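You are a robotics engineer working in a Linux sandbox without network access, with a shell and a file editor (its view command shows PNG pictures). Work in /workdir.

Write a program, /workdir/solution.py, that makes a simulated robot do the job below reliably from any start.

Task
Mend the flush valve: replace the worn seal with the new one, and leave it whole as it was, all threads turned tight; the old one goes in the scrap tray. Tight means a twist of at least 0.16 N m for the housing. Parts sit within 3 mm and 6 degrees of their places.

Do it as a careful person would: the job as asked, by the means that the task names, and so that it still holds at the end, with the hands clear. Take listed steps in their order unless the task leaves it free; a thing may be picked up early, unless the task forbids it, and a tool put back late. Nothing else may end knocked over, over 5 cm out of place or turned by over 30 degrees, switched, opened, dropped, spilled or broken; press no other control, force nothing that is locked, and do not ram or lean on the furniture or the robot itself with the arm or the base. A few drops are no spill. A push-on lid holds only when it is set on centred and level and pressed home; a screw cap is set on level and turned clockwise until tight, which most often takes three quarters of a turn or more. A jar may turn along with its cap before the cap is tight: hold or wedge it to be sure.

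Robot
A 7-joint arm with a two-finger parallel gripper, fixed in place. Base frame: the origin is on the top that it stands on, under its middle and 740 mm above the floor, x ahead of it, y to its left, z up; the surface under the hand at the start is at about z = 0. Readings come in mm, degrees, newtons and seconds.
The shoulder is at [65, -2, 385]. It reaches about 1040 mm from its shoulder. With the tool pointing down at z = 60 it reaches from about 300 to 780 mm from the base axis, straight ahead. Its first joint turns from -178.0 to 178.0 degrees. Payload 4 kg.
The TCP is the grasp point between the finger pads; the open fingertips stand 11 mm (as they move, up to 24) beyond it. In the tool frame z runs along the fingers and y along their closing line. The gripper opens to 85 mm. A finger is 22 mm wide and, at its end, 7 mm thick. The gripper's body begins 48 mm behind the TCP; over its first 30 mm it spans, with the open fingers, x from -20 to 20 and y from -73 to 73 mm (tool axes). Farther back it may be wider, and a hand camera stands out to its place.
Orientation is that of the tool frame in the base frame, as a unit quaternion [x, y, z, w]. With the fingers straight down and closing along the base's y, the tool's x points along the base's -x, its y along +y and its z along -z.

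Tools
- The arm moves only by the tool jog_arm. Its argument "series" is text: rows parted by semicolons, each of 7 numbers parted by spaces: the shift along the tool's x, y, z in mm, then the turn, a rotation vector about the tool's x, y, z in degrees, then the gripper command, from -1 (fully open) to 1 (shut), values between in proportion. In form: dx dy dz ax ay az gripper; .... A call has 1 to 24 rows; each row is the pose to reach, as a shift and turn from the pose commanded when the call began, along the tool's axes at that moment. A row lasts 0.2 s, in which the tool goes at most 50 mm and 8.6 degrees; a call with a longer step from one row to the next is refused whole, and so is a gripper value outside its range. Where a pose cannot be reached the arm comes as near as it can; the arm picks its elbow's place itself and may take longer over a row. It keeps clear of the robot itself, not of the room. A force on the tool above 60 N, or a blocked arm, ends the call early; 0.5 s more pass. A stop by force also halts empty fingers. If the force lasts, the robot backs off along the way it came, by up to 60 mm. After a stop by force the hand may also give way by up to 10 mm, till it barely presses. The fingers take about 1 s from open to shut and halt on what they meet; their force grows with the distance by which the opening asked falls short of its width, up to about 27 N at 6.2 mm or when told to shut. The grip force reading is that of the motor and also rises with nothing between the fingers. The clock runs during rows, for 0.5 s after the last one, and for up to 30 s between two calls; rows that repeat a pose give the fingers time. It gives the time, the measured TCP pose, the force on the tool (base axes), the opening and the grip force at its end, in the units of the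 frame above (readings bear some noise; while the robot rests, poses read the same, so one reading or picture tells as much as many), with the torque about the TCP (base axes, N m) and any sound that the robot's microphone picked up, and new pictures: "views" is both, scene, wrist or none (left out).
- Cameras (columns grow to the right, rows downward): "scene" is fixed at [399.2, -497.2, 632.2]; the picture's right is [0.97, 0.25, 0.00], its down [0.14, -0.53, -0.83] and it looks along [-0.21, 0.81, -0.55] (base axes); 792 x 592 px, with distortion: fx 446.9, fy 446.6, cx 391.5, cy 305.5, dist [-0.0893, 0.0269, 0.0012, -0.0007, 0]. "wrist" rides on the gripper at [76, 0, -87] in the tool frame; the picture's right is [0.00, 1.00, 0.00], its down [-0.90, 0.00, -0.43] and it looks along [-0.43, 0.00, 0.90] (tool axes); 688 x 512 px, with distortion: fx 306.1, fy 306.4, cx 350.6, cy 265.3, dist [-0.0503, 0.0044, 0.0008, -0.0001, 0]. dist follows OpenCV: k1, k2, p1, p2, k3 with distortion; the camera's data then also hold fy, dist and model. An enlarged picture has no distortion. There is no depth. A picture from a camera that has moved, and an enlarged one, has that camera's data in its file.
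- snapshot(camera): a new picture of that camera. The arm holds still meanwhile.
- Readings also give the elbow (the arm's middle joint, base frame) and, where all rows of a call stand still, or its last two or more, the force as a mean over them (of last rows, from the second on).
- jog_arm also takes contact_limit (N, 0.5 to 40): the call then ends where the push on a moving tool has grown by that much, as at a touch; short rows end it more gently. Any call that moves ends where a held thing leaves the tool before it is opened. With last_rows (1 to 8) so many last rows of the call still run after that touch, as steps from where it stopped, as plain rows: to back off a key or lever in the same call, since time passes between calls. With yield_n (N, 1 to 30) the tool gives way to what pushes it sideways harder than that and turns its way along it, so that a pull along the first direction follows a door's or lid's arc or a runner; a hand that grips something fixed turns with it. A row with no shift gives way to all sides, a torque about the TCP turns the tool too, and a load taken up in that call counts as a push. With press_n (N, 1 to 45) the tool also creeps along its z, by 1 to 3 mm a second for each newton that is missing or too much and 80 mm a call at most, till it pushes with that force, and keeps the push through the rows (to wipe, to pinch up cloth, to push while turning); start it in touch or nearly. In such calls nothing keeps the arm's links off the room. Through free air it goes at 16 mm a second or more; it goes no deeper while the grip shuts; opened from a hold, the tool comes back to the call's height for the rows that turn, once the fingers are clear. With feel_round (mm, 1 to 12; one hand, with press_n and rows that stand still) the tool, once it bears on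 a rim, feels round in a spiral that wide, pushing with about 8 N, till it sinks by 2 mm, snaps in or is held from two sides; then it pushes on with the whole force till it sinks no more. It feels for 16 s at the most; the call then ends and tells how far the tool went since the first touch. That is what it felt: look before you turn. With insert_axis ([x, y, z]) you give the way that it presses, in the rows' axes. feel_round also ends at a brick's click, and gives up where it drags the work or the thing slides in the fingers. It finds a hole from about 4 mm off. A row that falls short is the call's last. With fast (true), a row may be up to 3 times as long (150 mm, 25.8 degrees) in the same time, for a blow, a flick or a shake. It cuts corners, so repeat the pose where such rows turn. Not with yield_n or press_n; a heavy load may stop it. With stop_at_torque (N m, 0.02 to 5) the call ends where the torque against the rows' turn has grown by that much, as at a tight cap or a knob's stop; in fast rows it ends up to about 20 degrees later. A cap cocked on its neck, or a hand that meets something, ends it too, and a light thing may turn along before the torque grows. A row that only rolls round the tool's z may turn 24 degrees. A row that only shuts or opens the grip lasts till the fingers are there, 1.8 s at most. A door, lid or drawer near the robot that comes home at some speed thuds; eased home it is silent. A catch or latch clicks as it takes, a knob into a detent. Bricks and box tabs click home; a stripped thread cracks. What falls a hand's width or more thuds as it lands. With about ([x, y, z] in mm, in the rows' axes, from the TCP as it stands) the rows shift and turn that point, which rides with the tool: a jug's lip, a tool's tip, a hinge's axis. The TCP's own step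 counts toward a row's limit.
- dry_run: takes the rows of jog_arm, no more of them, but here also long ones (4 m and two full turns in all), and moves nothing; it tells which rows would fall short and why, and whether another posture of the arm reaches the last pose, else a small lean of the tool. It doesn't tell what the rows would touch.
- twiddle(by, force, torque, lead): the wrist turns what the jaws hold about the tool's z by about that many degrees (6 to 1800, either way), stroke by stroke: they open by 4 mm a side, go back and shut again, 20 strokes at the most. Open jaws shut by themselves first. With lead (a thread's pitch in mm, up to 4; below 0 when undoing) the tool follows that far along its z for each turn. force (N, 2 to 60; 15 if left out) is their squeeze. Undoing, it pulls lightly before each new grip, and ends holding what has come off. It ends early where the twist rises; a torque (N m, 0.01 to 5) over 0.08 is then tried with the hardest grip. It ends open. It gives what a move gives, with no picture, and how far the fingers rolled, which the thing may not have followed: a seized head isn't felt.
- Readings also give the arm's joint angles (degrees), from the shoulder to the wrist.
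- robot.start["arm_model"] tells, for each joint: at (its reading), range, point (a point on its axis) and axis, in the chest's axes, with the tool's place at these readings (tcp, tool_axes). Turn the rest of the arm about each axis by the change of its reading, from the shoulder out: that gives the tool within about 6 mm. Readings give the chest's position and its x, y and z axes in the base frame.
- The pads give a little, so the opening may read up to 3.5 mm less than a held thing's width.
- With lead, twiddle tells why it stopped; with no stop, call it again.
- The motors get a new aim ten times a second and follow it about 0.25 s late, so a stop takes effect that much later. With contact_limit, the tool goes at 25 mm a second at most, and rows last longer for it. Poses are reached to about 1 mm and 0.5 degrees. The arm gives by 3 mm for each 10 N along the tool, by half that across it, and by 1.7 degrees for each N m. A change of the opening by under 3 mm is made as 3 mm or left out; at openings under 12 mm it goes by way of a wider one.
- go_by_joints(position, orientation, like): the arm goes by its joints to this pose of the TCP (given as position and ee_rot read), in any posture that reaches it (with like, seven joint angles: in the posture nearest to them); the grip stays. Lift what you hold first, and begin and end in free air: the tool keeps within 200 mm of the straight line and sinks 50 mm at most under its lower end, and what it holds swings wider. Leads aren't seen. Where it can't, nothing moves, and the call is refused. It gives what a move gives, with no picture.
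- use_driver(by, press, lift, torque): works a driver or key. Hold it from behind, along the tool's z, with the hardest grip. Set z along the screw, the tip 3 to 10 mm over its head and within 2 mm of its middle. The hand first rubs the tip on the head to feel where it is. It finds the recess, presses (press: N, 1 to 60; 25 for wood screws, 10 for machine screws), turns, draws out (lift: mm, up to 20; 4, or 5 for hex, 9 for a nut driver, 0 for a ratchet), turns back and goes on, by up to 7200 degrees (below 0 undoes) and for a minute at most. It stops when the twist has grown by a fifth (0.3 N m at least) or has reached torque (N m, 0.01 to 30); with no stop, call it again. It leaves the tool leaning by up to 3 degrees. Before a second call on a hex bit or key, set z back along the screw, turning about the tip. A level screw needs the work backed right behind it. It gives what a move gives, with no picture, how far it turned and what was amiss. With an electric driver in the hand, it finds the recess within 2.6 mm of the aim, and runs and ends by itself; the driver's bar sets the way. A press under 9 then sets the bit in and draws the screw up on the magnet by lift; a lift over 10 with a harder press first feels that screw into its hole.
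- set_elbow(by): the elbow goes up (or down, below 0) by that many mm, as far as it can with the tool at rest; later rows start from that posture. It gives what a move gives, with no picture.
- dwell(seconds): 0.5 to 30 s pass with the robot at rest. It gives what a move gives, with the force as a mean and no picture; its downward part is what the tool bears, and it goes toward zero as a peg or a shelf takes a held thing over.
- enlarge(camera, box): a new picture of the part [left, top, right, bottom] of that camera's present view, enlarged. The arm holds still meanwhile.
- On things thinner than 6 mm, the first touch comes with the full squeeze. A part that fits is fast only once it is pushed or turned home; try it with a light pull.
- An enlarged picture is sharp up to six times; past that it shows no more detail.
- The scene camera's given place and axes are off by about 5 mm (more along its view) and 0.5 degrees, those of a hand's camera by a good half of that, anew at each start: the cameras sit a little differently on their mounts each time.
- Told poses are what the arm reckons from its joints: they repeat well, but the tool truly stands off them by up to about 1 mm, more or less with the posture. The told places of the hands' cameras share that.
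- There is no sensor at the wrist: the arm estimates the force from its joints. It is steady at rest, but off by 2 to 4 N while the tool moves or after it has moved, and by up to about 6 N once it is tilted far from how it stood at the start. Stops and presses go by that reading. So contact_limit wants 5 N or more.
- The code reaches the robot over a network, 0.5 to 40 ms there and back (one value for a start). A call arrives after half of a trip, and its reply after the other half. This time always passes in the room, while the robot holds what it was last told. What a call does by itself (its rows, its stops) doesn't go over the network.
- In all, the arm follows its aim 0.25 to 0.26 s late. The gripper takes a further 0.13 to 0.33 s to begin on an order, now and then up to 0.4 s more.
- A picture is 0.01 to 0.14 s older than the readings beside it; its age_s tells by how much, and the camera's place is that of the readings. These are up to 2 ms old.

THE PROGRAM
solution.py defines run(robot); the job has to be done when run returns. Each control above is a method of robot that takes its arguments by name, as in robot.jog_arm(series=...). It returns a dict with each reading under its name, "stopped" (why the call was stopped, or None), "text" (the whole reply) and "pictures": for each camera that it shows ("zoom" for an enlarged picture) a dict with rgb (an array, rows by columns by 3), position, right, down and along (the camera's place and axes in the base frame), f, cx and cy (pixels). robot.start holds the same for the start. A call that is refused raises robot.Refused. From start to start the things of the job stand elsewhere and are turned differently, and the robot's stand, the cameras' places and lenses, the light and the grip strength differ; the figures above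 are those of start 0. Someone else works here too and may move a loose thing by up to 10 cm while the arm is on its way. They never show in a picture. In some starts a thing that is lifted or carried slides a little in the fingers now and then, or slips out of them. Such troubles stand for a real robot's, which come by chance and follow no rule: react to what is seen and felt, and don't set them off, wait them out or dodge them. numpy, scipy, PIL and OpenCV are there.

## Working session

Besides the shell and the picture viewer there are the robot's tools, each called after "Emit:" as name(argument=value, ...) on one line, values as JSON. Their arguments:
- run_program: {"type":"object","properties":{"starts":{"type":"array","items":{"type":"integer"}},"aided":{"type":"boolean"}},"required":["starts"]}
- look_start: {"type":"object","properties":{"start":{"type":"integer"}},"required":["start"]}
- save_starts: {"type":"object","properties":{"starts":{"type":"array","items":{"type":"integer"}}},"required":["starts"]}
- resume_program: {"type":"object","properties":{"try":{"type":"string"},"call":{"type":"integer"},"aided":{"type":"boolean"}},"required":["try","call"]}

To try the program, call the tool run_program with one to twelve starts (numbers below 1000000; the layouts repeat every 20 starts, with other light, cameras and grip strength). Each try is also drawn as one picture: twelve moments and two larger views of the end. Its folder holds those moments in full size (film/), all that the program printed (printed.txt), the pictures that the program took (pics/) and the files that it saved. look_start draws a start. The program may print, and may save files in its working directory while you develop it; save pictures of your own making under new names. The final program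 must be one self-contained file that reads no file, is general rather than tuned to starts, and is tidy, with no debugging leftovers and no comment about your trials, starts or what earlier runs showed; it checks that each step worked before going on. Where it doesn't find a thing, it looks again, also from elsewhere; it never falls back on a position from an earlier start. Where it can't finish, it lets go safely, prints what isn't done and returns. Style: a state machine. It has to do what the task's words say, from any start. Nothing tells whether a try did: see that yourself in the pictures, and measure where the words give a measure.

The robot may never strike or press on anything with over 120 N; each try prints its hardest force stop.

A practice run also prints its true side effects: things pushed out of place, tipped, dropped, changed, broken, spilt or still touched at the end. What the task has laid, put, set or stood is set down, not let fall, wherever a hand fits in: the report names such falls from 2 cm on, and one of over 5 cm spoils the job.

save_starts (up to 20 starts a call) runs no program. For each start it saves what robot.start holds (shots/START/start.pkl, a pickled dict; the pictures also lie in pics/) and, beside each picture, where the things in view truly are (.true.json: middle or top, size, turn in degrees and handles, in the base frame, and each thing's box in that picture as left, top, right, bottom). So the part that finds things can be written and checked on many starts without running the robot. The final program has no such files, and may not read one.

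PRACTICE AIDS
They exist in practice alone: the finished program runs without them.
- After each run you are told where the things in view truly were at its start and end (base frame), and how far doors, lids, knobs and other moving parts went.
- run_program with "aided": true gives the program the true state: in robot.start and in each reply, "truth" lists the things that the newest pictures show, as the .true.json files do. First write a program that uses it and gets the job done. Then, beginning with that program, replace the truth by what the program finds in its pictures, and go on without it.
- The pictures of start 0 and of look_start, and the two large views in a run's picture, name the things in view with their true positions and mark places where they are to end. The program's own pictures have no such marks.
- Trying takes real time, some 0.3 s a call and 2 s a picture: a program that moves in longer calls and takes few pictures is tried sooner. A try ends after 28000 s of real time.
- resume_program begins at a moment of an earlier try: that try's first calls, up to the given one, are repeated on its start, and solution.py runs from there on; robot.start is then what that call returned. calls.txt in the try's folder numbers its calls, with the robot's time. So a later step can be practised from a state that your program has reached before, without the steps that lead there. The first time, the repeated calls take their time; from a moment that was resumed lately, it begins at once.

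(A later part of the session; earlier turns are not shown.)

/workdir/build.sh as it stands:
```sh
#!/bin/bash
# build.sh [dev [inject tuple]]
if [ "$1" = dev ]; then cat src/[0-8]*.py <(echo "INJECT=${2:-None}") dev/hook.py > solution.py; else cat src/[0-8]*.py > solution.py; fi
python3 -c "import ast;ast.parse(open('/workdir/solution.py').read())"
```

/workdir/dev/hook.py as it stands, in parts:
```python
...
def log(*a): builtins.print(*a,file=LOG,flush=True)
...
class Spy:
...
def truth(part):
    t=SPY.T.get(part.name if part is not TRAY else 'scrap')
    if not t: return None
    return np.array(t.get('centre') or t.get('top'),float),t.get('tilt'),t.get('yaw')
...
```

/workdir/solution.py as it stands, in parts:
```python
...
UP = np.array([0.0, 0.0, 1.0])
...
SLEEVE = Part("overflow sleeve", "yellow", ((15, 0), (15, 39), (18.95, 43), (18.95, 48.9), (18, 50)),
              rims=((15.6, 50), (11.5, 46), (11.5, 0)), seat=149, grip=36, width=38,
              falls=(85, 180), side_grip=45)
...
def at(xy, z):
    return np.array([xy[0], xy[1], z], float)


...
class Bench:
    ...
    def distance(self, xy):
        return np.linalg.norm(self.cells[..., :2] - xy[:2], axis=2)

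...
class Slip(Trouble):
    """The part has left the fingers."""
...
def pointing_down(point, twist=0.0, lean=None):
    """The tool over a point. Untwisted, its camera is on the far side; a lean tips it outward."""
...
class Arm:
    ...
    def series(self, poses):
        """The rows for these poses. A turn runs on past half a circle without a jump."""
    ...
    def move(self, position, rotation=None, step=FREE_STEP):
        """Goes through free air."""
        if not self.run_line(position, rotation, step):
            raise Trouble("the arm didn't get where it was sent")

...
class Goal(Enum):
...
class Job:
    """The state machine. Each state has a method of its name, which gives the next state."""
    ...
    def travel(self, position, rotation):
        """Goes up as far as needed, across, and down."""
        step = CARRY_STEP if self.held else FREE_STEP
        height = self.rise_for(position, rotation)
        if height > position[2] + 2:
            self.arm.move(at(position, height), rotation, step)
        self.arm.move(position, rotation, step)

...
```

Emit:
run_program(starts=[78,79,80,81,82,83,84,85,86,87,88,89])

```text
start 78: the program ran to its end; ended at 394 s after 310 calls; force stops 0; side effects: none; picture: runs/045_start78/film.png
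truly, at the start (base frame, mm): new seal middle [452.0, -16.0, 7.0], turned 164.0 degrees; piston middle [500.0, 105.0, 115.0], turned 0.0 degrees; overflow sleeve middle [500.0, 105.0, 174.0], turned 0.0 degrees; housing middle [500.0, 105.0, 90.0], turned 0.0 degrees; worn seal middle [500.0, 105.0, 49.0], turned 0.0 degrees; scrap top [665.0, 122.0, 4.0], turned -27.0 degrees
truly, at the end (base frame, mm): piston middle [499.0, 105.0, 115.0], turned 0.0 degrees; overflow sleeve middle [500.0, 105.0, 174.0], turned 0.0 degrees; housing middle [500.0, 105.0, 90.0], turned 0.0 degrees; worn seal middle [670.0, 116.0, 11.0], turned -2.0 degrees; scrap top [667.0, 122.0, 4.0], turned -27.0 degrees; scrap tray middle [667.0, 122.0, 13.0], turned -27.0 degrees; leaflet middle [530.0, 389.0, 133.0], turned -2.0 degrees
carry: the new seal doesn't sit in the fingers as it should

start 79: the program ran to its end; ended at 380 s after 279 calls; force stops 0; side effects: none; picture: runs/045_start79/film.png
truly, at the start (base frame, mm): new seal middle [591.0, -119.0, 7.0], turned 40.0 degrees; piston middle [450.0, 5.0, 115.0], turned 0.0 degrees; overflow sleeve middle [450.0, 5.0, 174.0], turned 0.0 degrees; housing middle [450.0, 5.0, 90.0], turned 0.0 degrees; worn seal middle [450.0, 5.0, 49.0], turned 0.0 degrees; scrap top [741.0, -149.0, 4.0], turned 2.0 degrees; leaflet middle [511.0, 252.0, 133.0], turned -18.0 degrees
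truly, at the end (base frame, mm): new seal middle [450.0, 5.0, 49.0], turned 39.0 degrees; piston middle [450.0, 5.0, 115.0], turned 0.0 degrees; overflow sleeve middle [450.0, 5.0, 174.0], turned 0.0 degrees; housing middle [450.0, 5.0, 90.0], turned 0.0 degrees; worn seal middle [747.0, -145.0, 11.0], turned -12.0 degrees; scrap top [742.0, -149.0, 4.0], turned 2.0 degrees; leaflet middle [511.0, 252.0, 133.0], turned -18.0 degrees

start 80: the program ran to its end; ended at 346 s after 275 calls; force stops 0; side effects: none; picture: runs/045_start80/film.png
truly, at the start (base frame, mm): new seal middle [538.0, 97.0, 7.0], turned -89.0 degrees; piston middle [400.0, 105.0, 115.0], turned 0.0 degrees; overflow sleeve middle [400.0, 105.0, 174.0], turned 0.0 degrees; housing middle [400.0, 105.0, 90.0], turned 0.0 degrees; worn seal middle [400.0, 105.0, 49.0], turned 0.0 degrees; scrap top [648.0, 123.0, 4.0], turned 166.0 degrees; leaflet middle [573.0, 423.0, 133.0], turned 11.0 degrees
truly, at the end (base frame, mm): new seal middle [400.0, 105.0, 49.0], turned -88.0 degrees; piston middle [400.0, 105.0, 115.0], turned 0.0 degrees; overflow sleeve middle [399.0, 104.0, 174.0], turned 1.0 degrees; housing middle [400.0, 105.0, 90.0], turned 0.0 degrees; worn seal middle [650.0, 123.0, 11.0], turned -3.0 degrees; scrap top [649.0, 123.0, 4.0], turned 166.0 degrees; scrap tray middle [649.0, 123.0, 13.0], turned 166.0 degrees; leaflet middle [573.0, 423.0, 133.0], turned 11.0 degrees

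start 81: the program ran to its end; ended at 389 s after 290 calls; force stops 0; side effects: none; picture: runs/045_start81/film.png
truly, at the start (base frame, mm): new seal middle [538.0, 28.0, 7.0], turned -84.0 degrees; piston middle [400.0, 105.0, 115.0], turned 0.0 degrees; overflow sleeve middle [400.0, 105.0, 174.0], turned 0.0 degrees; housing middle [400.0, 105.0, 90.0], turned 0.0 degrees; worn seal middle [400.0, 105.0, 49.0], turned 0.0 degrees; scrap top [731.0, 80.0, 4.0], turned 31.0 degrees
truly, at the end (base frame, mm): new seal middle [400.0, 105.0, 49.0], turned -86.0 degrees; piston middle [399.0, 105.0, 115.0], turned 0.0 degrees; overflow sleeve middle [400.0, 105.0, 174.0], turned 0.0 degrees; housing middle [400.0, 105.0, 90.0], turned 1.0 degrees; worn seal middle [741.0, 83.0, 11.0], turned 21.0 degrees; scrap top [732.0, 80.0, 4.0], turned 31.0 degrees; leaflet middle [493.0, 367.0, 133.0], turned -10.0 degrees

start 82: the program ran to its end; ended at 62 s after 58 calls; force stops 0; side effects: fv overflow on the floor; picture: runs/045_start82/film.png
truly, at the start (base frame, mm): new seal middle [485.0, 87.0, 7.0], turned 132.0 degrees; piston middle [350.0, 55.0, 115.0], turned 0.0 degrees; overflow sleeve middle [350.0, 55.0, 174.0], turned 0.0 degrees; housing middle [350.0, 55.0, 90.0], turned 0.0 degrees; worn seal middle [350.0, 55.0, 49.0], turned 0.0 degrees; scrap top [627.0, 153.0, 4.0], turned -26.0 degrees
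truly, at the end (base frame, mm): new seal middle [485.0, 87.0, 7.0], turned 132.0 degrees; piston middle [350.0, 55.0, 115.0], turned 0.0 degrees; green float middle [350.0, 55.0, 126.0], turned 0.0 degrees; overflow sleeve middle [307.0, -377.0, -723.0], turned -12.0 degrees; housing middle [350.0, 55.0, 90.0], turned 0.0 degrees; worn seal middle [350.0, 55.0, 49.0], turned 0.0 degrees; scrap top [627.0, 153.0, 4.0], turned -26.0 degrees
carry: the part slipped out of the fingers
The overflow sleeve is nowhere to be seen.
Not done: overflow sleeve on the bench; housing on the bench; piston on the bench; worn seal in the scrap tray; new seal on the valve; piston on the valve; housing on the valve; overflow sleeve on the valve

start 83: the program ran to its end; ended at 393 s after 314 calls; force stops 0; side effects: none; picture: runs/045_start83/film.png
truly, at the start (base frame, mm): new seal middle [733.0, 7.0, 7.0], turned 179.0 degrees; piston middle [400.0, 55.0, 115.0], turned 0.0 degrees; overflow sleeve middle [400.0, 55.0, 174.0], turned 0.0 degrees; housing middle [400.0, 55.0, 90.0], turned 0.0 degrees; worn seal middle [400.0, 55.0, 49.0], turned 0.0 degrees; scrap top [609.0, 136.0, 4.0], turned 174.0 degrees; scrap tray middle [609.0, 136.0, 13.0], turned 174.0 degrees
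truly, at the end (base frame, mm): new seal middle [400.0, 55.0, 49.0], turned -180.0 degrees; piston middle [399.0, 55.0, 115.0], turned 1.0 degrees; overflow sleeve middle [400.0, 55.0, 174.0], turned 3.0 degrees; housing middle [400.0, 55.0, 90.0], turned -1.0 degrees; worn seal middle [615.0, 136.0, 11.0], turned 6.0 degrees; scrap top [610.0, 136.0, 4.0], turned 174.0 degrees; scrap tray middle [610.0, 136.0, 13.0], turned 174.0 degrees; leaflet middle [454.0, 362.0, 133.0], turned 9.0 degrees
carry: the new seal doesn't sit in the fingers as it should

start 84: the program ran to its end; ended at 381 s after 281 calls; force stops 0; side effects: none; picture: runs/045_start84/film.png
truly, at the start (base frame, mm): new seal middle [520.0, -129.0, 7.0], turned -93.0 degrees; piston middle [500.0, 5.0, 115.0], turned 0.0 degrees; overflow sleeve middle [500.0, 5.0, 174.0], turned 0.0 degrees; housing middle [500.0, 5.0, 90.0], turned 0.0 degrees; worn seal middle [500.0, 5.0, 49.0], turned 0.0 degrees; scrap top [682.0, 25.0, 4.0], turned -60.0 degrees; leaflet middle [529.0, 313.0, 133.0], turned 6.0 degrees
truly, at the end (base frame, mm): new seal middle [500.0, 5.0, 49.0], turned -100.0 degrees; piston middle [500.0, 6.0, 115.0], turned 0.0 degrees; overflow sleeve middle [501.0, 5.0, 174.0], turned -3.0 degrees; housing middle [500.0, 5.0, 90.0], turned 0.0 degrees; worn seal middle [680.0, 29.0, 11.0], turned 1.0 degrees; scrap top [683.0, 25.0, 4.0], turned -60.0 degrees; scrap tray middle [683.0, 25.0, 13.0], turned -60.0 degrees; leaflet middle [529.0, 313.0, 133.0], turned 6.0 degrees

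start 85: the program ran to its end; ended at 357 s after 280 calls; force stops 0; side effects: none; picture: runs/045_start85/film.png
truly, at the start (base frame, mm): new seal middle [642.0, -14.0, 7.0], turned -25.0 degrees; piston middle [500.0, 55.0, 115.0], turned 0.0 degrees; overflow sleeve middle [500.0, 55.0, 174.0], turned 0.0 degrees; housing middle [500.0, 55.0, 90.0], turned 0.0 degrees; worn seal middle [500.0, 55.0, 49.0], turned 0.0 degrees; scrap top [839.0, 87.0, 4.0], turned 19.0 degrees
truly, at the end (base frame, mm): new seal middle [500.0, 55.0, 49.0], turned -26.0 degrees; piston middle [499.0, 55.0, 115.0], turned 0.0 degrees; overflow sleeve middle [500.0, 55.0, 174.0], turned -1.0 degrees; housing middle [500.0, 55.0, 90.0], turned 1.0 degrees; worn seal middle [843.0, 89.0, 11.0], turned -1.0 degrees; scrap top [839.0, 87.0, 4.0], turned 19.0 degrees; leaflet middle [740.0, 327.0, 133.0], turned 17.0 degrees

start 86: the program ran to its end; ended at 408 s after 310 calls; force stops 0; side effects: none; picture: runs/045_start86/film.png
truly, at the start (base frame, mm): new seal middle [675.0, -53.0, 7.0], turned 51.0 degrees; piston middle [550.0, 105.0, 115.0], turned 0.0 degrees; overflow sleeve middle [550.0, 105.0, 174.0], turned 0.0 degrees; housing middle [550.0, 105.0, 90.0], turned 0.0 degrees; worn seal middle [550.0, 105.0, 49.0], turned 0.0 degrees; scrap top [805.0, 7.0, 4.0], turned 167.0 degrees; leaflet middle [669.0, 290.0, 133.0], turned -6.0 degrees
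truly, at the end (base frame, mm): new seal middle [549.0, 105.0, 49.0], turned 52.0 degrees; piston middle [550.0, 105.0, 115.0], turned 0.0 degrees; overflow sleeve middle [550.0, 105.0, 174.0], turned -1.0 degrees; housing middle [550.0, 105.0, 90.0], turned 0.0 degrees; worn seal middle [813.0, 4.0, 11.0], turned -25.0 degrees; scrap top [805.0, 7.0, 4.0], turned 167.0 degrees; leaflet middle [669.0, 290.0, 133.0], turned -6.0 degrees; scrap tray middle [805.0, 7.0, 13.0], turned 167.0 degrees

start 87: the program ran to its end; ended at 361 s after 280 calls; force stops 0; side effects: none; picture: runs/045_start87/film.png
truly, at the start (base frame, mm): new seal middle [504.0, -89.0, 7.0], turned -174.0 degrees; piston middle [400.0, 5.0, 115.0], turned 0.0 degrees; overflow sleeve middle [400.0, 5.0, 174.0], turned 0.0 degrees; housing middle [400.0, 5.0, 90.0], turned 0.0 degrees; worn seal middle [400.0, 5.0, 49.0], turned 0.0 degrees; scrap top [624.0, -91.0, 4.0], turned -47.0 degrees; scrap tray middle [624.0, -91.0, 13.0], turned -47.0 degrees
truly, at the end (base frame, mm): new seal middle [400.0, 4.0, 49.0], turned -174.0 degrees; piston middle [399.0, 4.0, 115.0], turned 0.0 degrees; overflow sleeve middle [400.0, 5.0, 174.0], turned 0.0 degrees; housing middle [400.0, 5.0, 90.0], turned 2.0 degrees; worn seal middle [629.0, -94.0, 11.0], turned -9.0 degrees; scrap top [625.0, -91.0, 4.0], turned -47.0 degrees; scrap tray middle [625.0, -91.0, 13.0], turned -47.0 degrees; leaflet middle [643.0, 252.0, 133.0], turned -1.0 degrees

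start 88: the program ran to its end; ended at 382 s after 282 calls; force stops 0; side effects: none; picture: runs/045_start88/film.png
truly, at the start (base frame, mm): new seal middle [697.0, 65.0, 7.0], turned 107.0 degrees; piston middle [500.0, 105.0, 115.0], turned 0.0 degrees; overflow sleeve middle [500.0, 105.0, 174.0], turned 0.0 degrees; housing middle [500.0, 105.0, 90.0], turned 0.0 degrees; worn seal middle [500.0, 105.0, 49.0], turned 0.0 degrees; scrap top [623.0, -44.0, 4.0], turned -168.0 degrees; leaflet middle [513.0, 339.0, 133.0], turned 15.0 degrees
truly, at the end (base frame, mm): new seal middle [500.0, 105.0, 49.0], turned 111.0 degrees; piston middle [500.0, 106.0, 115.0], turned 0.0 degrees; overflow sleeve middle [500.0, 105.0, 174.0], turned -4.0 degrees; housing middle [500.0, 105.0, 90.0], turned 2.0 degrees; worn seal middle [627.0, -42.0, 11.0], turned 14.0 degrees; scrap top [624.0, -44.0, 4.0], turned -168.0 degrees; leaflet middle [513.0, 339.0, 133.0], turned 15.0 degrees; scrap tray middle [624.0, -44.0, 13.0], turned -168.0 degrees

start 89: the program ran to its end; ended at 411 s after 308 calls; force stops 0; side effects: none; picture: runs/045_start89/film.png
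truly, at the start (base frame, mm): new seal middle [606.0, 16.0, 7.0], turned -132.0 degrees; piston middle [500.0, 105.0, 115.0], turned 0.0 degrees; overflow sleeve middle [500.0, 105.0, 174.0], turned 0.0 degrees; housing middle [500.0, 105.0, 90.0], turned 0.0 degrees; worn seal middle [500.0, 105.0, 49.0], turned 0.0 degrees; scrap top [785.0, 15.0, 4.0], turned 129.0 degrees
truly, at the end (base frame, mm): new seal middle [500.0, 104.0, 49.0], turned -126.0 degrees; piston middle [500.0, 105.0, 115.0], turned -1.0 degrees; overflow sleeve middle [501.0, 105.0, 174.0], turned 0.0 degrees; housing middle [500.0, 105.0, 90.0], turned 3.0 degrees; worn seal middle [789.0, 9.0, 11.0], turned -11.0 degrees; scrap top [785.0, 16.0, 4.0], turned 129.0 degrees; leaflet middle [688.0, 359.0, 133.0], turned -6.0 degrees; scrap tray middle [785.0, 16.0, 13.0], turned 129.0 degrees
lift: the part slipped out of the fingers
```

View /workdir/runs/045_start82/film.png

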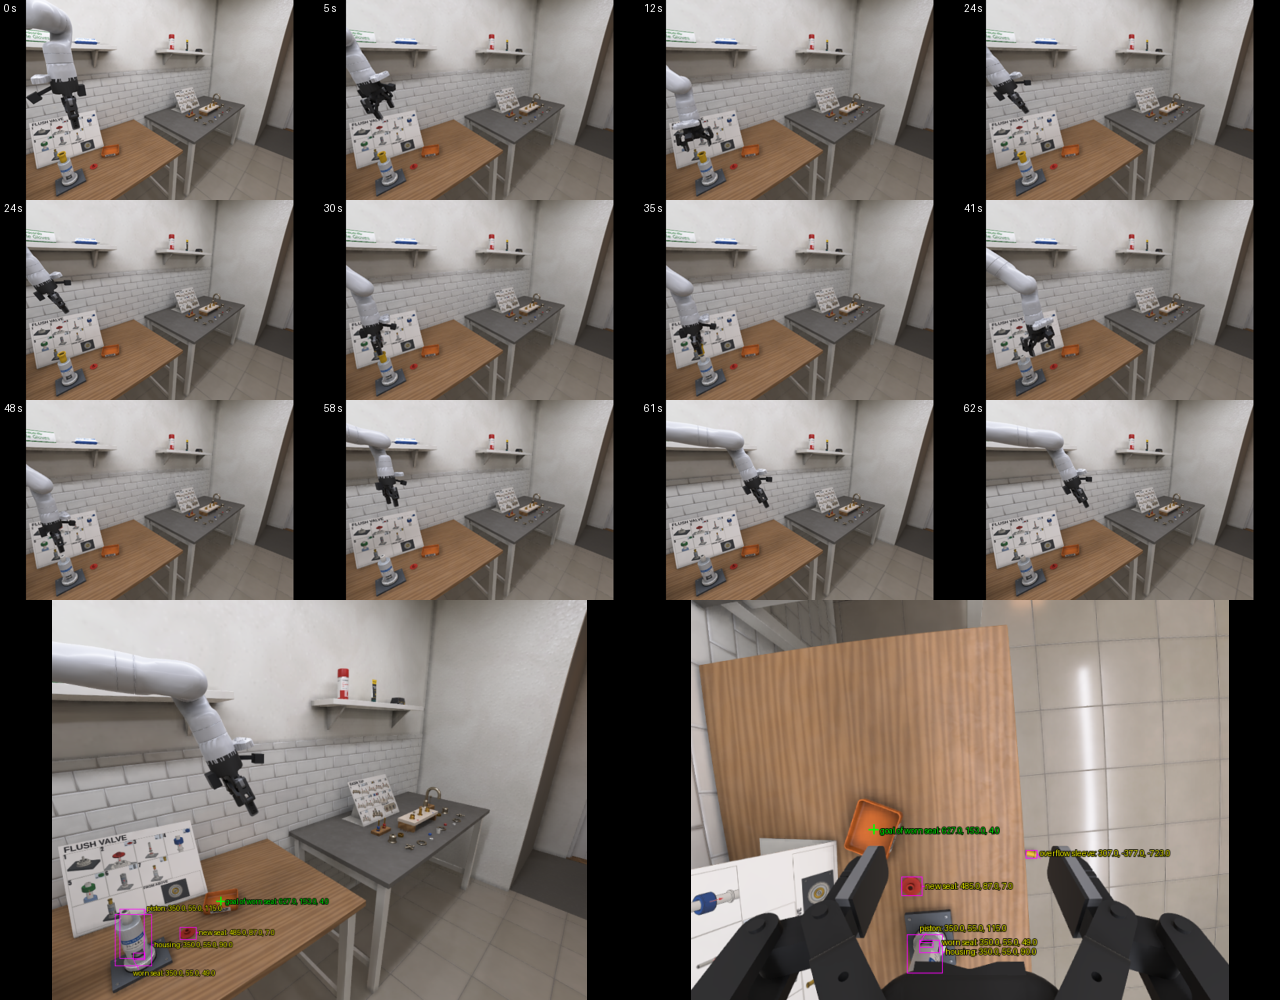

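```bash
cd /workdir; sed -n '26,42p' runs/045_start82/calls.txt | cut -c1-420; ls runs/045_start82 runs/045_start82/pics | head -60
```

```text
26 28.3 s jog_arm
27 29.0 s jog_arm
28 29.7 s jog_arm
29 30.4 s jog_arm
30 32.9 s jog_arm
31 34.4 s jog_arm
32 35.5 s jog_arm
33 35.5 s dry_run
34 35.6 s enlarge
35 35.7 s snapshot
36 38.0 s jog_arm
37 40.0 s jog_arm
38 40.8 s jog_arm
39 45.3 s dwell
40 47.8 s jog_arm
41 47.8 s enlarge
42 49.1 s jog_arm
runs/045_start82:
calls.txt
film
film.png
pics
printed.txt
solution.py

runs/045_start82/pics:
000_scene.json
000_scene.png
000_wrist.json
000_wrist.png
005_wrist.json
005_wrist.png
007_wrist.json
007_wrist.png
008_zoom.json
008_zoom.png
011_wrist.json
011_wrist.png
012_zoom.json
012_zoom.png
014_wrist.json
014_wrist.png
015_zoom.json
015_zoom.png
018_wrist.json
018_wrist.png
019_zoom.json
019_zoom.png
023_wrist.json
023_wrist.png
024_scene.json
024_scene.png
040_zoom.json
040_zoom.png
041_wrist.json
041_wrist.png
049_zoom.json
049_zoom.png
052_wrist.json
052_wrist.png
056_wrist.json
056_wrist.png
059_wrist.json
059_wrist.png
063_wrist.json
063_wrist.png
066_wrist.json
066_wrist.png
067_scene.json
067_scene.png
```

```bash
cd /workdir; cp solution.py /tmp/solution_run045.py; cp -r src /tmp/src_run045; cat > dev/exp_drop.py <<'EOF'

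# ---- experiment: how far does the sleeve roll?
CASES=[(20,231),(6,231),(20,140)]
def print(*a): log('PRINT',*a)
class Exp(Job):
    armed=True; n=0
    def next_step(self):
        self.armed=True; return Job.next_step(self)
    def carry(self):
        if not self.armed or self.detour: return Job.carry(self)
        self.armed=False; a=self.arm; b=self.bench
        s,z=CASES[(self.n+int(b.valve[0]+b.valve[1]))%len(CASES)]; self.n+=1
        ok=(b.to_edge>170)&(b.to_tall>130)&(b.distance(np.zeros(2))<720)
        room=np.min([b.distance(b.valve)-30]+[b.distance(p.foot)-q.radius for q,p in b.poses.items()]+[b.to_edge*0.7,b.to_tall,b.distance(np.zeros(2))-280],axis=0)*ok
        spot=b.cells[np.unravel_index(np.argmax(room),room.shape)]
        d=at(b.backward[::-1]*[1,-1],0); d=d*np.sign(d@spot)
        if (spot-at(b.valve,0))@d<0: d=at(b.backward,0)
        R=pointing_down(spot,0,0); start=at(spot,z)-d*s*4
        self.travel(start,R)
        L=[(start+d*s*k,R) for k in range(1,8)]
        rows=a.series(L).split(';'); a.opening=min(a.width+14,85); op=a.series(L).split(';')
        a.reply=self.robot.jog_arm(series=';'.join(rows[:2]+op[2:]))
        self.robot.dwell(seconds=6); SPY.T.pop(SLEEVE.name,None)
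        a.move(at(a.position,400)); self.robot.snapshot(camera='wrist'); self.robot.snapshot(camera='scene')
        t=truth(SLEEVE); r=None if t is None else t[0]-spot
        log('EXP',s,z,'room',room.max().round(),'none' if t is None else '%.0f %.0f %.0f %s'%(r@d,r@np.cross(UP,d),t[0][2],t[1]))
        raise Slip('injected')
def run(robot):
    global SPY,JOB,STEPS
    STEPS=((SLEEVE,Goal.BENCH),)*9
    SPY=Spy(robot); JOB=Exp(SPY); JOB.run()
EOF
./build.sh dev; cat dev/exp_drop.py >> solution.py
```

```text
(no output)
```

Emit:
run_program(starts=[0,1,4,7,8,9,13,18], aided=true)

```text
start 0: the program ran to its end; ended at 1118 s after 899 calls; force stops 0; side effects: none; picture: runs/046_start0/film.png
truly, at the start (base frame, mm): new seal middle [538.0, 97.0, 7.0], turned -89.0 degrees; piston middle [400.0, 105.0, 115.0], turned 0.0 degrees; overflow sleeve middle [400.0, 105.0, 174.0], turned 0.0 degrees; housing middle [400.0, 105.0, 90.0], turned 0.0 degrees; worn seal middle [400.0, 105.0, 49.0], turned 0.0 degrees; scrap top [648.0, 123.0, 4.0], turned 166.0 degrees
truly, at the end (base frame, mm): new seal middle [538.0, 97.0, 7.0], turned -89.0 degrees; piston middle [400.0, 105.0, 115.0], turned 0.0 degrees; overflow sleeve middle [269.0, 228.0, 25.0], turned 145.0 degrees; housing middle [400.0, 105.0, 90.0], turned 25.0 degrees; worn seal middle [400.0, 105.0, 49.0], turned 0.0 degrees; scrap top [648.0, 123.0, 4.0], turned 166.0 degrees; leaflet middle [573.0, 423.0, 133.0], turned 11.0 degrees

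start 1: the program ran to its end; ended at 183 s after 151 calls; force stops 0; side effects: fv overflow on the floor; picture: runs/046_start1/film.png
truly, at the start (base frame, mm): new seal middle [538.0, 28.0, 7.0], turned -84.0 degrees; piston middle [400.0, 105.0, 115.0], turned 0.0 degrees; overflow sleeve middle [400.0, 105.0, 174.0], turned 0.0 degrees; housing middle [400.0, 105.0, 90.0], turned 0.0 degrees; worn seal middle [400.0, 105.0, 49.0], turned 0.0 degrees; scrap top [731.0, 80.0, 4.0], turned 31.0 degrees
truly, at the end (base frame, mm): new seal middle [539.0, 27.0, 7.0], turned -84.0 degrees; piston middle [400.0, 105.0, 115.0], turned 0.0 degrees; green float middle [400.0, 106.0, 126.0], turned 0.0 degrees; overflow sleeve middle [666.0, -118.0, -723.0], turned -50.0 degrees; housing middle [400.0, 105.0, 90.0], turned 0.0 degrees; worn seal middle [400.0, 105.0, 49.0], turned 0.0 degrees; scrap top [479.0, 43.0, 17.0], turned 148.0 degrees

start 4: the program ran to its end; ended at 77 s after 60 calls; force stops 0; side effects: fv overflow on the floor; picture: runs/046_start4/film.png
truly, at the start (base frame, mm): new seal middle [520.0, -129.0, 7.0], turned -93.0 degrees; piston middle [500.0, 5.0, 115.0], turned 0.0 degrees; overflow sleeve middle [500.0, 5.0, 174.0], turned 0.0 degrees; housing middle [500.0, 5.0, 90.0], turned 0.0 degrees; worn seal middle [500.0, 5.0, 49.0], turned 0.0 degrees; scrap top [682.0, 25.0, 4.0], turned -60.0 degrees; leaflet middle [529.0, 313.0, 133.0], turned 6.0 degrees
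truly, at the end (base frame, mm): new seal middle [520.0, -129.0, 7.0], turned -93.0 degrees; piston middle [500.0, 5.0, 115.0], turned 0.0 degrees; green float middle [500.0, 5.0, 126.0], turned 0.0 degrees; housing middle [500.0, 5.0, 90.0], turned 0.0 degrees; worn seal middle [500.0, 5.0, 49.0], turned 0.0 degrees; scrap top [682.0, 25.0, 4.0], turned -60.0 degrees; scrap tray middle [682.0, 25.0, 13.0], turned -60.0 degrees

start 7: the program ran to its end; ended at 631 s after 751 calls; force stops 0; side effects: none; picture: runs/046_start7/film.png
truly, at the start (base frame, mm): new seal middle [504.0, -89.0, 7.0], turned -174.0 degrees; piston middle [400.0, 5.0, 115.0], turned 0.0 degrees; overflow sleeve middle [400.0, 5.0, 174.0], turned 0.0 degrees; housing middle [400.0, 5.0, 90.0], turned 0.0 degrees; worn seal middle [400.0, 5.0, 49.0], turned 0.0 degrees; scrap top [624.0, -91.0, 4.0], turned -47.0 degrees; leaflet middle [643.0, 252.0, 133.0], turned -1.0 degrees
truly, at the end (base frame, mm): new seal middle [504.0, -89.0, 7.0], turned -174.0 degrees; piston middle [400.0, 5.0, 115.0], turned 0.0 degrees; overflow sleeve middle [890.0, -19.0, 17.0], turned 104.0 degrees; housing middle [400.0, 5.0, 90.0], turned 0.0 degrees; worn seal middle [400.0, 5.0, 49.0], turned 0.0 degrees; scrap top [624.0, -91.0, 4.0], turned -47.0 degrees; scrap tray middle [624.0, -91.0, 13.0], turned -47.0 degrees; leaflet middle [643.0, 252.0, 133.0], turned -1.0 degrees

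start 8: the program ran to its end; ended at 885 s after 727 calls; force stops 0; side effects: none; picture: runs/046_start8/film.png
truly, at the start (base frame, mm): new seal middle [697.0, 65.0, 7.0], turned 107.0 degrees; piston middle [500.0, 105.0, 115.0], turned 0.0 degrees; overflow sleeve middle [500.0, 105.0, 174.0], turned 0.0 degrees; housing middle [500.0, 105.0, 90.0], turned 0.0 degrees; worn seal middle [500.0, 105.0, 49.0], turned 0.0 degrees; scrap top [623.0, -44.0, 4.0], turned -168.0 degrees; leaflet middle [513.0, 339.0, 133.0], turned 15.0 degrees
truly, at the end (base frame, mm): new seal middle [697.0, 65.0, 7.0], turned 107.0 degrees; piston middle [500.0, 105.0, 115.0], turned 0.0 degrees; overflow sleeve middle [340.0, 10.0, 25.0], turned -80.0 degrees; housing middle [500.0, 105.0, 90.0], turned 0.0 degrees; worn seal middle [500.0, 105.0, 49.0], turned 0.0 degrees; scrap top [623.0, -44.0, 4.0], turned -168.0 degrees; scrap tray middle [623.0, -44.0, 13.0], turned -168.0 degrees; leaflet middle [513.0, 339.0, 133.0], turned 15.0 degrees

start 9: the program ran to its end; ended at 1147 s after 1183 calls; force stops 0; side effects: none; picture: runs/046_start9/film.png
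truly, at the start (base frame, mm): new seal middle [606.0, 16.0, 7.0], turned -132.0 degrees; piston middle [500.0, 105.0, 115.0], turned 0.0 degrees; overflow sleeve middle [500.0, 105.0, 174.0], turned 0.0 degrees; housing middle [500.0, 105.0, 90.0], turned 0.0 degrees; worn seal middle [500.0, 105.0, 49.0], turned 0.0 degrees; scrap top [785.0, 15.0, 4.0], turned 129.0 degrees; leaflet middle [688.0, 359.0, 133.0], turned -6.0 degrees
truly, at the end (base frame, mm): new seal middle [606.0, 16.0, 7.0], turned -132.0 degrees; piston middle [500.0, 105.0, 115.0], turned 0.0 degrees; overflow sleeve middle [174.0, 192.0, 17.0], turned 128.0 degrees; housing middle [500.0, 105.0, 90.0], turned 0.0 degrees; worn seal middle [500.0, 105.0, 49.0], turned 0.0 degrees; scrap top [785.0, 15.0, 4.0], turned 129.0 degrees

start 13: the program ran to its end; ended at 994 s after 780 calls; force stops 0; side effects: none; picture: runs/046_start13/film.png
truly, at the start (base frame, mm): new seal middle [439.0, -30.0, 7.0], turned -53.0 degrees; piston middle [450.0, 105.0, 115.0], turned 0.0 degrees; overflow sleeve middle [450.0, 105.0, 174.0], turned 0.0 degrees; housing middle [450.0, 105.0, 90.0], turned 0.0 degrees; worn seal middle [450.0, 105.0, 49.0], turned 0.0 degrees; scrap top [670.0, 80.0, 4.0], turned -95.0 degrees
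truly, at the end (base frame, mm): new seal middle [439.0, -30.0, 7.0], turned -53.0 degrees; piston middle [450.0, 105.0, 115.0], turned 0.0 degrees; overflow sleeve middle [329.0, 241.0, 25.0], turned 95.0 degrees; housing middle [450.0, 105.0, 90.0], turned 0.0 degrees; worn seal middle [450.0, 105.0, 49.0], turned 0.0 degrees; scrap top [670.0, 80.0, 4.0], turned -95.0 degrees; leaflet middle [662.0, 377.0, 133.0], turned -10.0 degrees

start 18: the program ran to its end; ended at 971 s after 770 calls; force stops 0; side effects: none; picture: runs/046_start18/film.png
truly, at the start (base frame, mm): new seal middle [452.0, -16.0, 7.0], turned 164.0 degrees; piston middle [500.0, 105.0, 115.0], turned 0.0 degrees; overflow sleeve middle [500.0, 105.0, 174.0], turned 0.0 degrees; housing middle [500.0, 105.0, 90.0], turned 0.0 degrees; worn seal middle [500.0, 105.0, 49.0], turned 0.0 degrees; scrap top [665.0, 122.0, 4.0], turned -27.0 degrees; scrap tray middle [665.0, 122.0, 13.0], turned -27.0 degrees
truly, at the end (base frame, mm): new seal middle [452.0, -16.0, 7.0], turned 164.0 degrees; piston middle [500.0, 105.0, 115.0], turned 0.0 degrees; overflow sleeve middle [321.0, 130.0, 25.0], turned 176.0 degrees; housing middle [500.0, 105.0, 90.0], turned 0.0 degrees; worn seal middle [500.0, 105.0, 49.0], turned 0.0 degrees; scrap top [665.0, 122.0, 4.0], turned -27.0 degrees; leaflet middle [533.0, 391.0, 133.0], turned -3.0 degrees
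```

```bash
cd /workdir; grep -H "^EXP" runs/046_start*/log.txt | sed 's/runs.046_//; s/.log.txt:EXP//' | sort -k2,3 -n -s
```

```text
start0 6 231 room 94.0 -6 -0 25 0
start0 6 231 room 94.0 -52 39 17 84
start0 6 231 room 94.0 63 -55 17 84
start1 6 231 room 94.0 112 -7 25 180
start13 6 231 room 114.0 58 -38 17 84
start13 6 231 room 114.0 95 1 25 180
start13 6 231 room 114.0 22 9 17 84
start18 6 231 room 127.0 -8 -38 17 84
start18 6 231 room 127.0 2 50 17 84
start18 6 231 room 127.0 55 47 17 84
start7 6 231 room 93.0 -22 82 25 180
start8 6 231 room 108.0 -49 -30 17 84
start8 6 231 room 108.0 163 19 27 115
start8 6 231 room 108.0 -13 13 17 84
start9 6 231 room 122.0 95 12 17 84
start9 6 231 room 122.0 137 62 17 84
start9 6 231 room 122.0 31 -139 25 180
start0 20 140 room 94.0 67 91 25 180
start0 20 231 room 94.0 66 86 25 180
start0 20 140 room 94.0 31 -56 17 84
start0 20 231 room 94.0 -248 56 17 84
start0 20 140 room 94.0 10 21 17 84
start0 20 231 room 94.0 -25 -7 17 85
start1 20 231 room 94.0 -5 -6 25 0
start13 20 140 room 114.0 -46 19 17 84
start13 20 231 room 114.0 152 158 17 84
start13 20 140 room 114.0 -10 -30 17 84
start13 20 231 room 114.0 -14 45 17 84
start13 20 140 room 114.0 -35 -5 17 84
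start13 20 231 room 114.0 5 -41 17 84
start18 20 140 room 127.0 4 -90 25 180
start18 20 231 room 127.0 95 68 17 84
start18 20 140 room 127.0 1 39 17 84
start18 20 231 room 127.0 -8 0 25 0
start18 20 140 room 127.0 64 155 17 84
start18 20 231 room 127.0 -2 -27 17 84
start4 20 231 room 106.0 -70 -6 -723 84
start7 20 140 room 93.0 -6 22 25 0
start7 20 231 room 93.0 -31 -33 23 68
start7 20 140 room 93.0 370 -49 17 85
start8 20 140 room 108.0 -14 -3 25 0
start8 20 231 room 108.0 107 21 17 84
start8 20 140 room 108.0 -50 -6 25 0
start8 20 231 room 108.0 -114 -25 17 84
start8 20 140 room 108.0 -90 49 17 84
start9 20 140 room 122.0 -195 125 17 85
start9 20 231 room 122.0 -142 -20 25 180
start9 20 140 room 122.0 -51 2 17 84
start9 20 231 room 122.0 -90 11 25 180
start9 20 140 room 122.0 -37 6 17 84
start9 20 231 room 122.0 12 186 17 84
```

```bash
cd /workdir; cat runs/046_start1/printed.txt | head; sed -n '/^EXP 6/,$p' runs/046_start1/log.txt | cut -c1-150 | head -50; echo; grep -n "   ! \|PRINT" runs/046_start0/log.txt | grep -v "row [0-9]*: F" | cut -c1-170 | head -30
```

```text
EXP 6 231 room 94.0 112 -7 25 180
PRINT carry: injected
[recover] 98 t=115.0 overflow sleeve [587.3 140.3 401.5] w 51.5 j7 -0.9
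[search] 101 t=117.1 overflow sleeve [587.6 140.4 400.6] w 85.1 j7 -0.9
   fit 103 overflow sleeve [397.0 106.9 176.8] moved [-3.1  2.3  2.8] tilt 1.6 az -111 found 0.15 ov 0.00 err [-285.0  -26.1  151.8] (180, -151.0)
   fit 103 overflow sleeve [401.7 100.8 185.0] moved [ 1.6 -3.8 -1.0] tilt 1.2 az 132 found 0.14 ov 0.00 err [-280.3  -32.2  160.0] (180, -151.0)
   fit 103 overflow sleeve [402.3 101.0 196.4] moved [ 2.2 -3.6 -1.6] tilt 1.7 az 136 found 0.10 ov 0.00 err [-279.7  -32.0  171.4] (180, -151.0)
   fit 103 overflow sleeve [398.4 103.9 213.8] moved [-1.7 -0.7  3.8] tilt 1.4 az -63 found 0.07 ov 0.00 err [-283.6  -29.1  188.8] (180, -151.0)
[approach] 106 t=126.8 overflow sleeve [646.2 153.6 429.9] w 85.1 j7 -2.0
   fit 111 overflow sleeve [682.3 130.6  19.4] moved [ 0.7 -3.3 -5.6] tilt 177.1 az 104 found 0.64 ov 0.83 err [ 0.3 -2.4 -5.6] (180, -151.0)
   fit 111 overflow sleeve [685.1 133.9  22.2] moved [ 1.8  1.6 -2.8] tilt 1.4 az -171 found 0.49 ov 0.79 err [ 3.1  0.9 -2.8] (180, -151.0)
   fit 111 overflow sleeve [686.9 136.0  16.6] moved [ 3.6  0.5 -0.7] tilt 85.7 az -117 found 0.32 ov 0.60 err [ 4.9  3.0 -8.4] (180, -151.0)
   fit 111 overflow sleeve [674.2 124.6  15.6] moved [-4.2 -1.2 -1.7] tilt 81.8 az 58 found 0.38 ov 0.61 err [-7.8 -8.4 -9.4] (180, -151.0)
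   fit 111 overflow sleeve [676.8 125.7  19.2] moved [ 0.0 -1.7  1.9] tilt 83.5 az 31 found 0.44 ov 0.60 err [-5.2 -7.3 -5.8] (180, -151.0)
   fit 111 overflow sleeve [682.5 140.4  16.8] moved [ 4.6 -0.6 -0.5] tilt 88.7 az -90 found 0.33 ov 0.54 err [ 0.5  7.4 -8.2] (180, -151.0)
   fit 111 overflow sleeve [683.3 119.4  20.2] moved [-3.3 -1.5  2.9] tilt 83.9 az 89 found 0.31 ov 0.51 err [  1.3 -13.6  -4.8] (180, -151.0)
   fit 111 overflow sleeve [694.9 132.3  23.5] moved [ 0.3 -3.3 -0.3] tilt 87.1 az -150 found 0.41 ov 0.45 err [12.9 -0.7 -1.5] (180, -151.0)
   fit 111 overflow sleeve [670.4 129.8  19.7] moved [ 0.1 -5.7  2.4] tilt 85.0 az 3 found 0.32 ov 0.47 err [-11.6  -3.2  -5.3] (180, -151.0)
   fit 111 overflow sleeve [671.8 139.1  16.0] moved [ 0.2  1.6 -1.3] tilt 79.2 az -32 found 0.36 ov 0.43 err [-10.2   6.1  -9.0] (180, -151.0)
   fit 111 overflow sleeve [686.2 117.7  15.1] moved [-2.0 -3.2 -1.5] tilt 80.7 az 163 found 0.28 ov 0.40 err [  4.2 -15.3  -9.9] (180, -151.0)
   fit 111 overflow sleeve [694.7 125.8  25.2] moved [ 0.4 -0.0 -1.8] tilt 78.7 az 134 found 0.37 ov 0.43 err [12.7 -7.2  0.2] (180, -151.0)
[grasp] 111 t=130.1 overflow sleeve [682.7 131.6 170.8] w 85.1 j7 39.2
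[lift] 119 t=141.3 overflow sleeve [682.1 129.4  36.8] w 33.1 j7 52.3
[carry] 120 t=142.1 overflow sleeve [681.3 129.3  45.2] w 33.1 j7 51.9
   dry  row 8, 9, 10, 11 (row 8: joint 2, 4 at its end (1 is at the shoulder); short by 23
   fit 124 overflow sleeve [692.5 126.0  71.1] moved [ 2.0  1.1 -0.7] tilt 176.0 az 80 found 0.37 ov 0.34 err [  4.5 -12.0  -5.9] (171, -136.0)
PRINT carry: the overflow sleeve doesn't sit in the fingers as it should
[recover] 124 t=144.0 overflow sleeve [681.3 129.0  86.4] w 33.1 j7 50.8
[carry] 124 t=144.0 overflow sleeve [681.3 129.0  86.4] w 33.1 j7 50.8
   ! 128 151.4 [445.1, -24.3, 119.5] stopped in row 20: the held thing left the tool; the commanded pose is now the measured on 34.0
PRINT carry: the part slipped out of the fingers
[recover] 128 t=151.4 overflow sleeve [445.1 -24.3 119.5] w 34.0 j7 146.7
   SOUND 130 heard: thud
[search] 131 t=154.8 overflow sleeve [444.9 -24.5 244.9] w 84.9 j7 146.6
   fit 134 overflow sleeve [397.0 106.7 176.9] moved [-3.1  2.2  2.9] tilt 1.2 az -117 found 0.11 ov 0.00 err [-269.0  224.7  899.9] (84, -50.0)
   fit 134 overflow sleeve [401.5 102.0 185.3] moved [ 1.4 -2.6 -0.7] tilt 1.7 az 107 found 0.13 ov 0.00 err [-264.5  220.0  908.3] (84, -50.0)
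   fit 134 overflow sleeve [401.9 101.7 196.2] moved [ 1.8 -2.8 -1.8] tilt 1.8 az 110 found 0.09 ov 0.00 err [-264.1  219.7  919.2] (84, -50.0)
   fit 134 overflow sleeve [398.3 103.9 213.5] moved [-1.8 -0.7  3.5] tilt 0.3 az -21 found 0.08 ov 0.00 err [-267.7  221.9  936.5] (84, -50.0)
PRINT The overflow sleeve is nowhere to be seen.
[give_up] 150 t=182.0 overflow sleeve [670.6 -36.2 429.3] w 84.9 j7 -5.9
PRINT Not done: overflow sleeve on the bench; overflow sleeve on the bench; overflow sleeve on the bench; overflow sleeve on the bench; overflow sleev
[withdraw] 150 t=182.0 overflow sleeve [670.6 -36.2 429.3] w 84.9 j7 -5.9

15:PRINT carry: injected
40:   ! 67 86.6 [461.6, -11.2, 53.0] stopped in row 10: the held thing left the tool; the commanded pose is now the measured on 0.0
41:PRINT carry: the part slipped out of the fingers
86:PRINT carry: injected
108:PRINT lift: the fingers missed the overflow sleeve
178:PRINT carry: injected
200:PRINT lift: the fingers missed the overflow sleeve
223:PRINT lift: the fingers missed the overflow sleeve
309:PRINT carry: injected
372:PRINT carry: injected
437:PRINT carry: injected
484:PRINT carry: injected
552:PRINT carry: injected
601:PRINT carry: injected
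```

View /workdir/runs/046_start1/film.png

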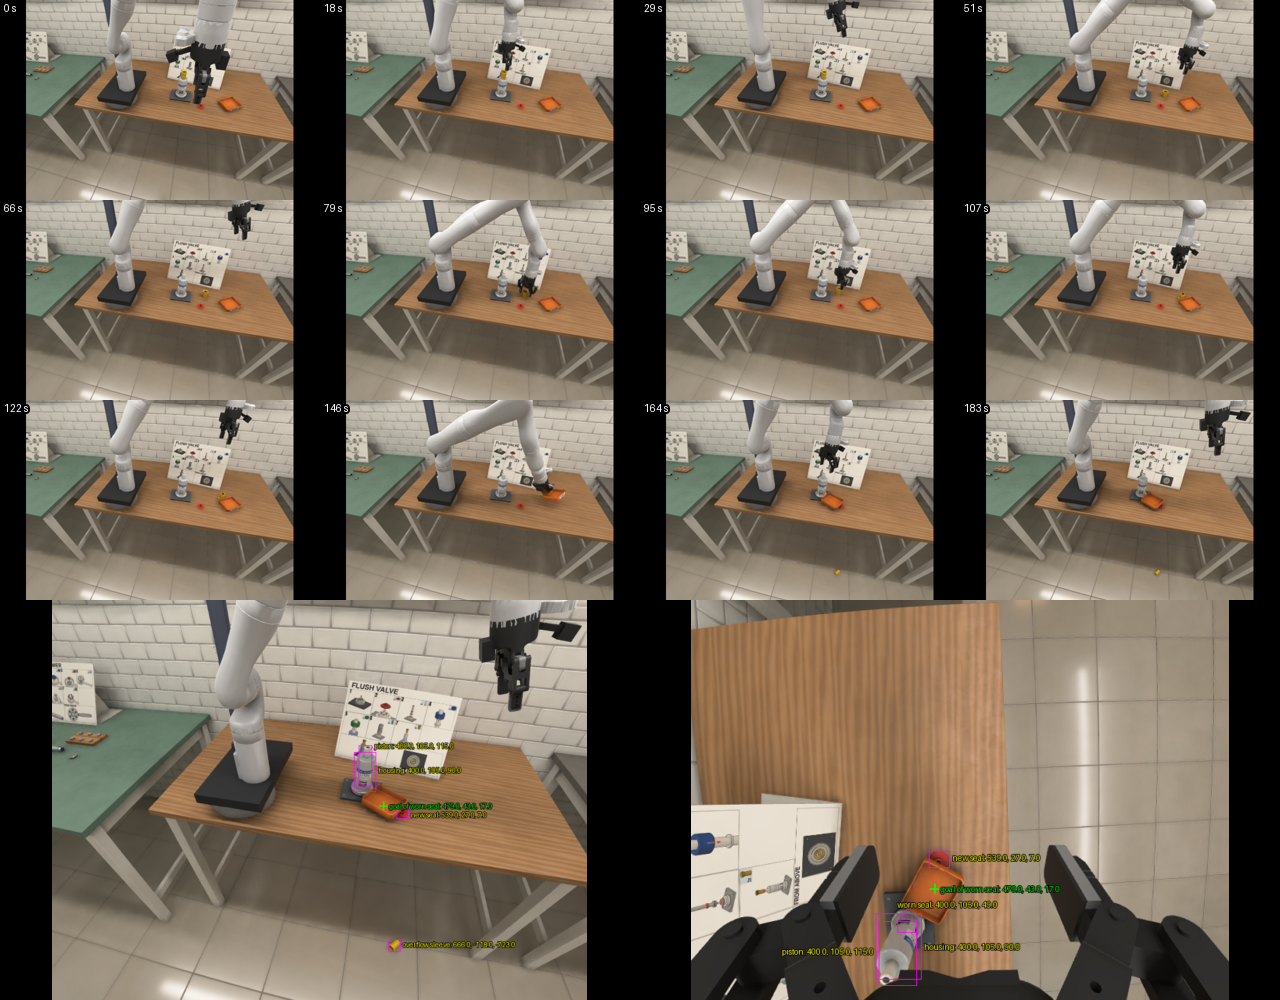

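```bash
cd /workdir; sed -n '15,225p' runs/046_start0/log.txt | grep -v "   fit\|\[recover\|\[search\|\[approach\|\[release\|   dry\|\[carry" | cut -c1-130 | head -60; grep -h "^\[lift" runs/046_start0/log.txt | cut -c1-90 | tail -22
```

```text
PRINT carry: injected
[grasp] 51 t=64.7 overflow sleeve [319.4 192.4 114.6] w 85.3 j7 38.3
[lift] 60 t=75.2 overflow sleeve [320.9 194.2  36.5] w 37.1 j7 36.5
   ! 67 86.6 [461.6, -11.2, 53.0] stopped in row 10: the held thing left the tool; the commanded pose is now the measured on 0.0
PRINT carry: the part slipped out of the fingers
[grasp] 81 t=107.1 overflow sleeve [477.9  20.4 129.6] w 85.3 j7 -54.7
[lift] 91 t=119.6 overflow sleeve [490.2  43.5  33.7] w 37.4 j7 -108.5
[set_down] 100 t=128.1 overflow sleeve [516.4 -35.0  61.7] w 37.4 j7 -96.2
   ! 105 132.6 [516.2, -34.6, 51.5] stopped in row 4: F  37.4
[next_step] 113 t=143.1 overflow sleeve [529.9 -29.5 115.1] w 85.3 j7 -24.3
[grasp] 117 t=145.3 overflow sleeve [529.9 -29.0  95.4] w 85.3 j7 -25.2
[lift] 123 t=152.6 overflow sleeve [530.5 -30.2  35.8] w 37.1 j7 -27.1
   SOUND 128 heard: thud
EXP 20 140 room 94.0 67 91 25 180
PRINT carry: injected
   by joints [37.2, 1.3, -6.9, 104.3, 3.0, 54.7, -8.2] None
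[grasp] 146 t=192.1 overflow sleeve [232.0 266.4 164.2] w 85.3 j7 11.1
[lift] 155 t=202.6 overflow sleeve [231.6 274.8  36.4] w 29.5 j7 6.7
PRINT lift: the fingers missed the overflow sleeve
[grasp] 169 t=222.8 overflow sleeve [231.1 266.1 164.6] w 85.3 j7 -89.7
[lift] 180 t=239.8 overflow sleeve [231.0 267.5  33.9] w 29.5 j7 -7.6
[set_down] 192 t=249.3 overflow sleeve [237.1 269.6  28.3] w 29.5 j7 166.6
   ! 197 253.8 [236.7, 267.4, 21.6] stopped in row 4: F  29.5
[grasp] 205 t=267.2 overflow sleeve [239.6 259.5 129.6] w 85.3 j7 -18.0
[lift] 211 t=277.1 overflow sleeve [246.7 239.9  26.6] w 37.1 j7 45.7
[set_down] 221 t=286.0 overflow sleeve [257.3 238.8  59.0] w 37.1 j7 -39.1
   ! 226 290.7 [257.8, 237.3, 48.3] stopped in row 4: F  37.1
[next_step] 233 t=299.2 overflow sleeve [250.9 238.5 115.0] w 85.3 j7 -19.2
[grasp] 237 t=302.6 overflow sleeve [251.4 240.6  94.7] w 85.3 j7 -53.6
[lift] 246 t=313.5 overflow sleeve [251.3 239.8  35.5] w 36.7 j7 -55.5
   SOUND 250 heard: thud
EXP 20 231 room 94.0 66 86 25 180
PRINT carry: injected
   by joints [21.9, 1.6, -22.7, 104.0, 3.7, 54.7, -8.6] None
[grasp] 268 t=347.6 overflow sleeve [239.5 266.6 114.8] w 85.3 j7 -7.8
[lift] 274 t=355.5 overflow sleeve [232.3 272.3  35.3] w 29.9 j7 -12.1
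PRINT lift: the fingers missed the overflow sleeve
   by joints [46.9, -7.6, -7.5, 112.4, 2.4, 55.4, -9.9] None
[grasp] 289 t=378.2 overflow sleeve [231.9 264.2 165.2] w 85.3 j7 -83.9
[lift] 300 t=395.3 overflow sleeve [231.2 267.2  31.9] w 0.0 j7 -6.1
PRINT lift: the fingers missed the overflow sleeve
[lift] 211 t=277.1 overflow sleeve [246.7 239.9  26.6] w 37.1 j7 45.7
[lift] 246 t=313.5 overflow sleeve [251.3 239.8  35.5] w 36.7 j7 -55.5
[lift] 274 t=355.5 overflow sleeve [232.3 272.3  35.3] w 29.9 j7 -12.1
[lift] 300 t=395.3 overflow sleeve [231.2 267.2  31.9] w 0.0 j7 -6.1
[lift] 326 t=432.9 overflow sleeve [185.0 284.9  37.3] w 29.5 j7 -50.2
[lift] 354 t=463.7 overflow sleeve [227.9 244.2  26.0] w 37.1 j7 57.1
[lift] 405 t=496.4 overflow sleeve [241.0 250.5  36.1] w 36.7 j7 -17.9
[lift] 438 t=544.4 overflow sleeve [270.5 135.8  33.0] w 38.2 j7 -123.8
[lift] 462 t=569.8 overflow sleeve [312.1 249.7  25.5] w 37.1 j7 -2.6
[lift] 496 t=600.3 overflow sleeve [310.4 218.8  36.4] w 37.1 j7 19.0
[lift] 529 t=649.9 overflow sleeve [387.6 244.8  25.9] w 37.1 j7 -106.2
[lift] 560 t=681.9 overflow sleeve [291.2 256.9  26.5] w 37.1 j7 94.6
[lift] 591 t=711.0 overflow sleeve [290.1 249.1  35.3] w 37.1 j7 122.8
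[lift] 624 t=767.0 overflow sleeve [267.4 -26.0  25.5] w 37.1 j7 -82.0
[lift] 655 t=796.2 overflow sleeve [412.8 -30.1  36.3] w 37.1 j7 -17.3
[lift] 686 t=842.0 overflow sleeve [373.7 243.5  33.9] w 38.2 j7 -5.4
[lift] 717 t=882.3 overflow sleeve [298.3 219.5  26.7] w 37.1 j7 -156.4
[lift] 748 t=911.3 overflow sleeve [299.9 221.8  35.8] w 36.7 j7 -165.3
[lift] 778 t=973.7 overflow sleeve [286.3 229.4  33.6] w 38.2 j7 0.7
[lift] 815 t=1011.4 overflow sleeve [219.7 260.4  36.1] w 37.1 j7 -5.7
[lift] 844 t=1058.0 overflow sleeve [346.5 185.1  33.3] w 38.2 j7 -12.0
[lift] 875 t=1089.2 overflow sleeve [271.3 228.8  25.8] w 37.1 j7 115.6
```

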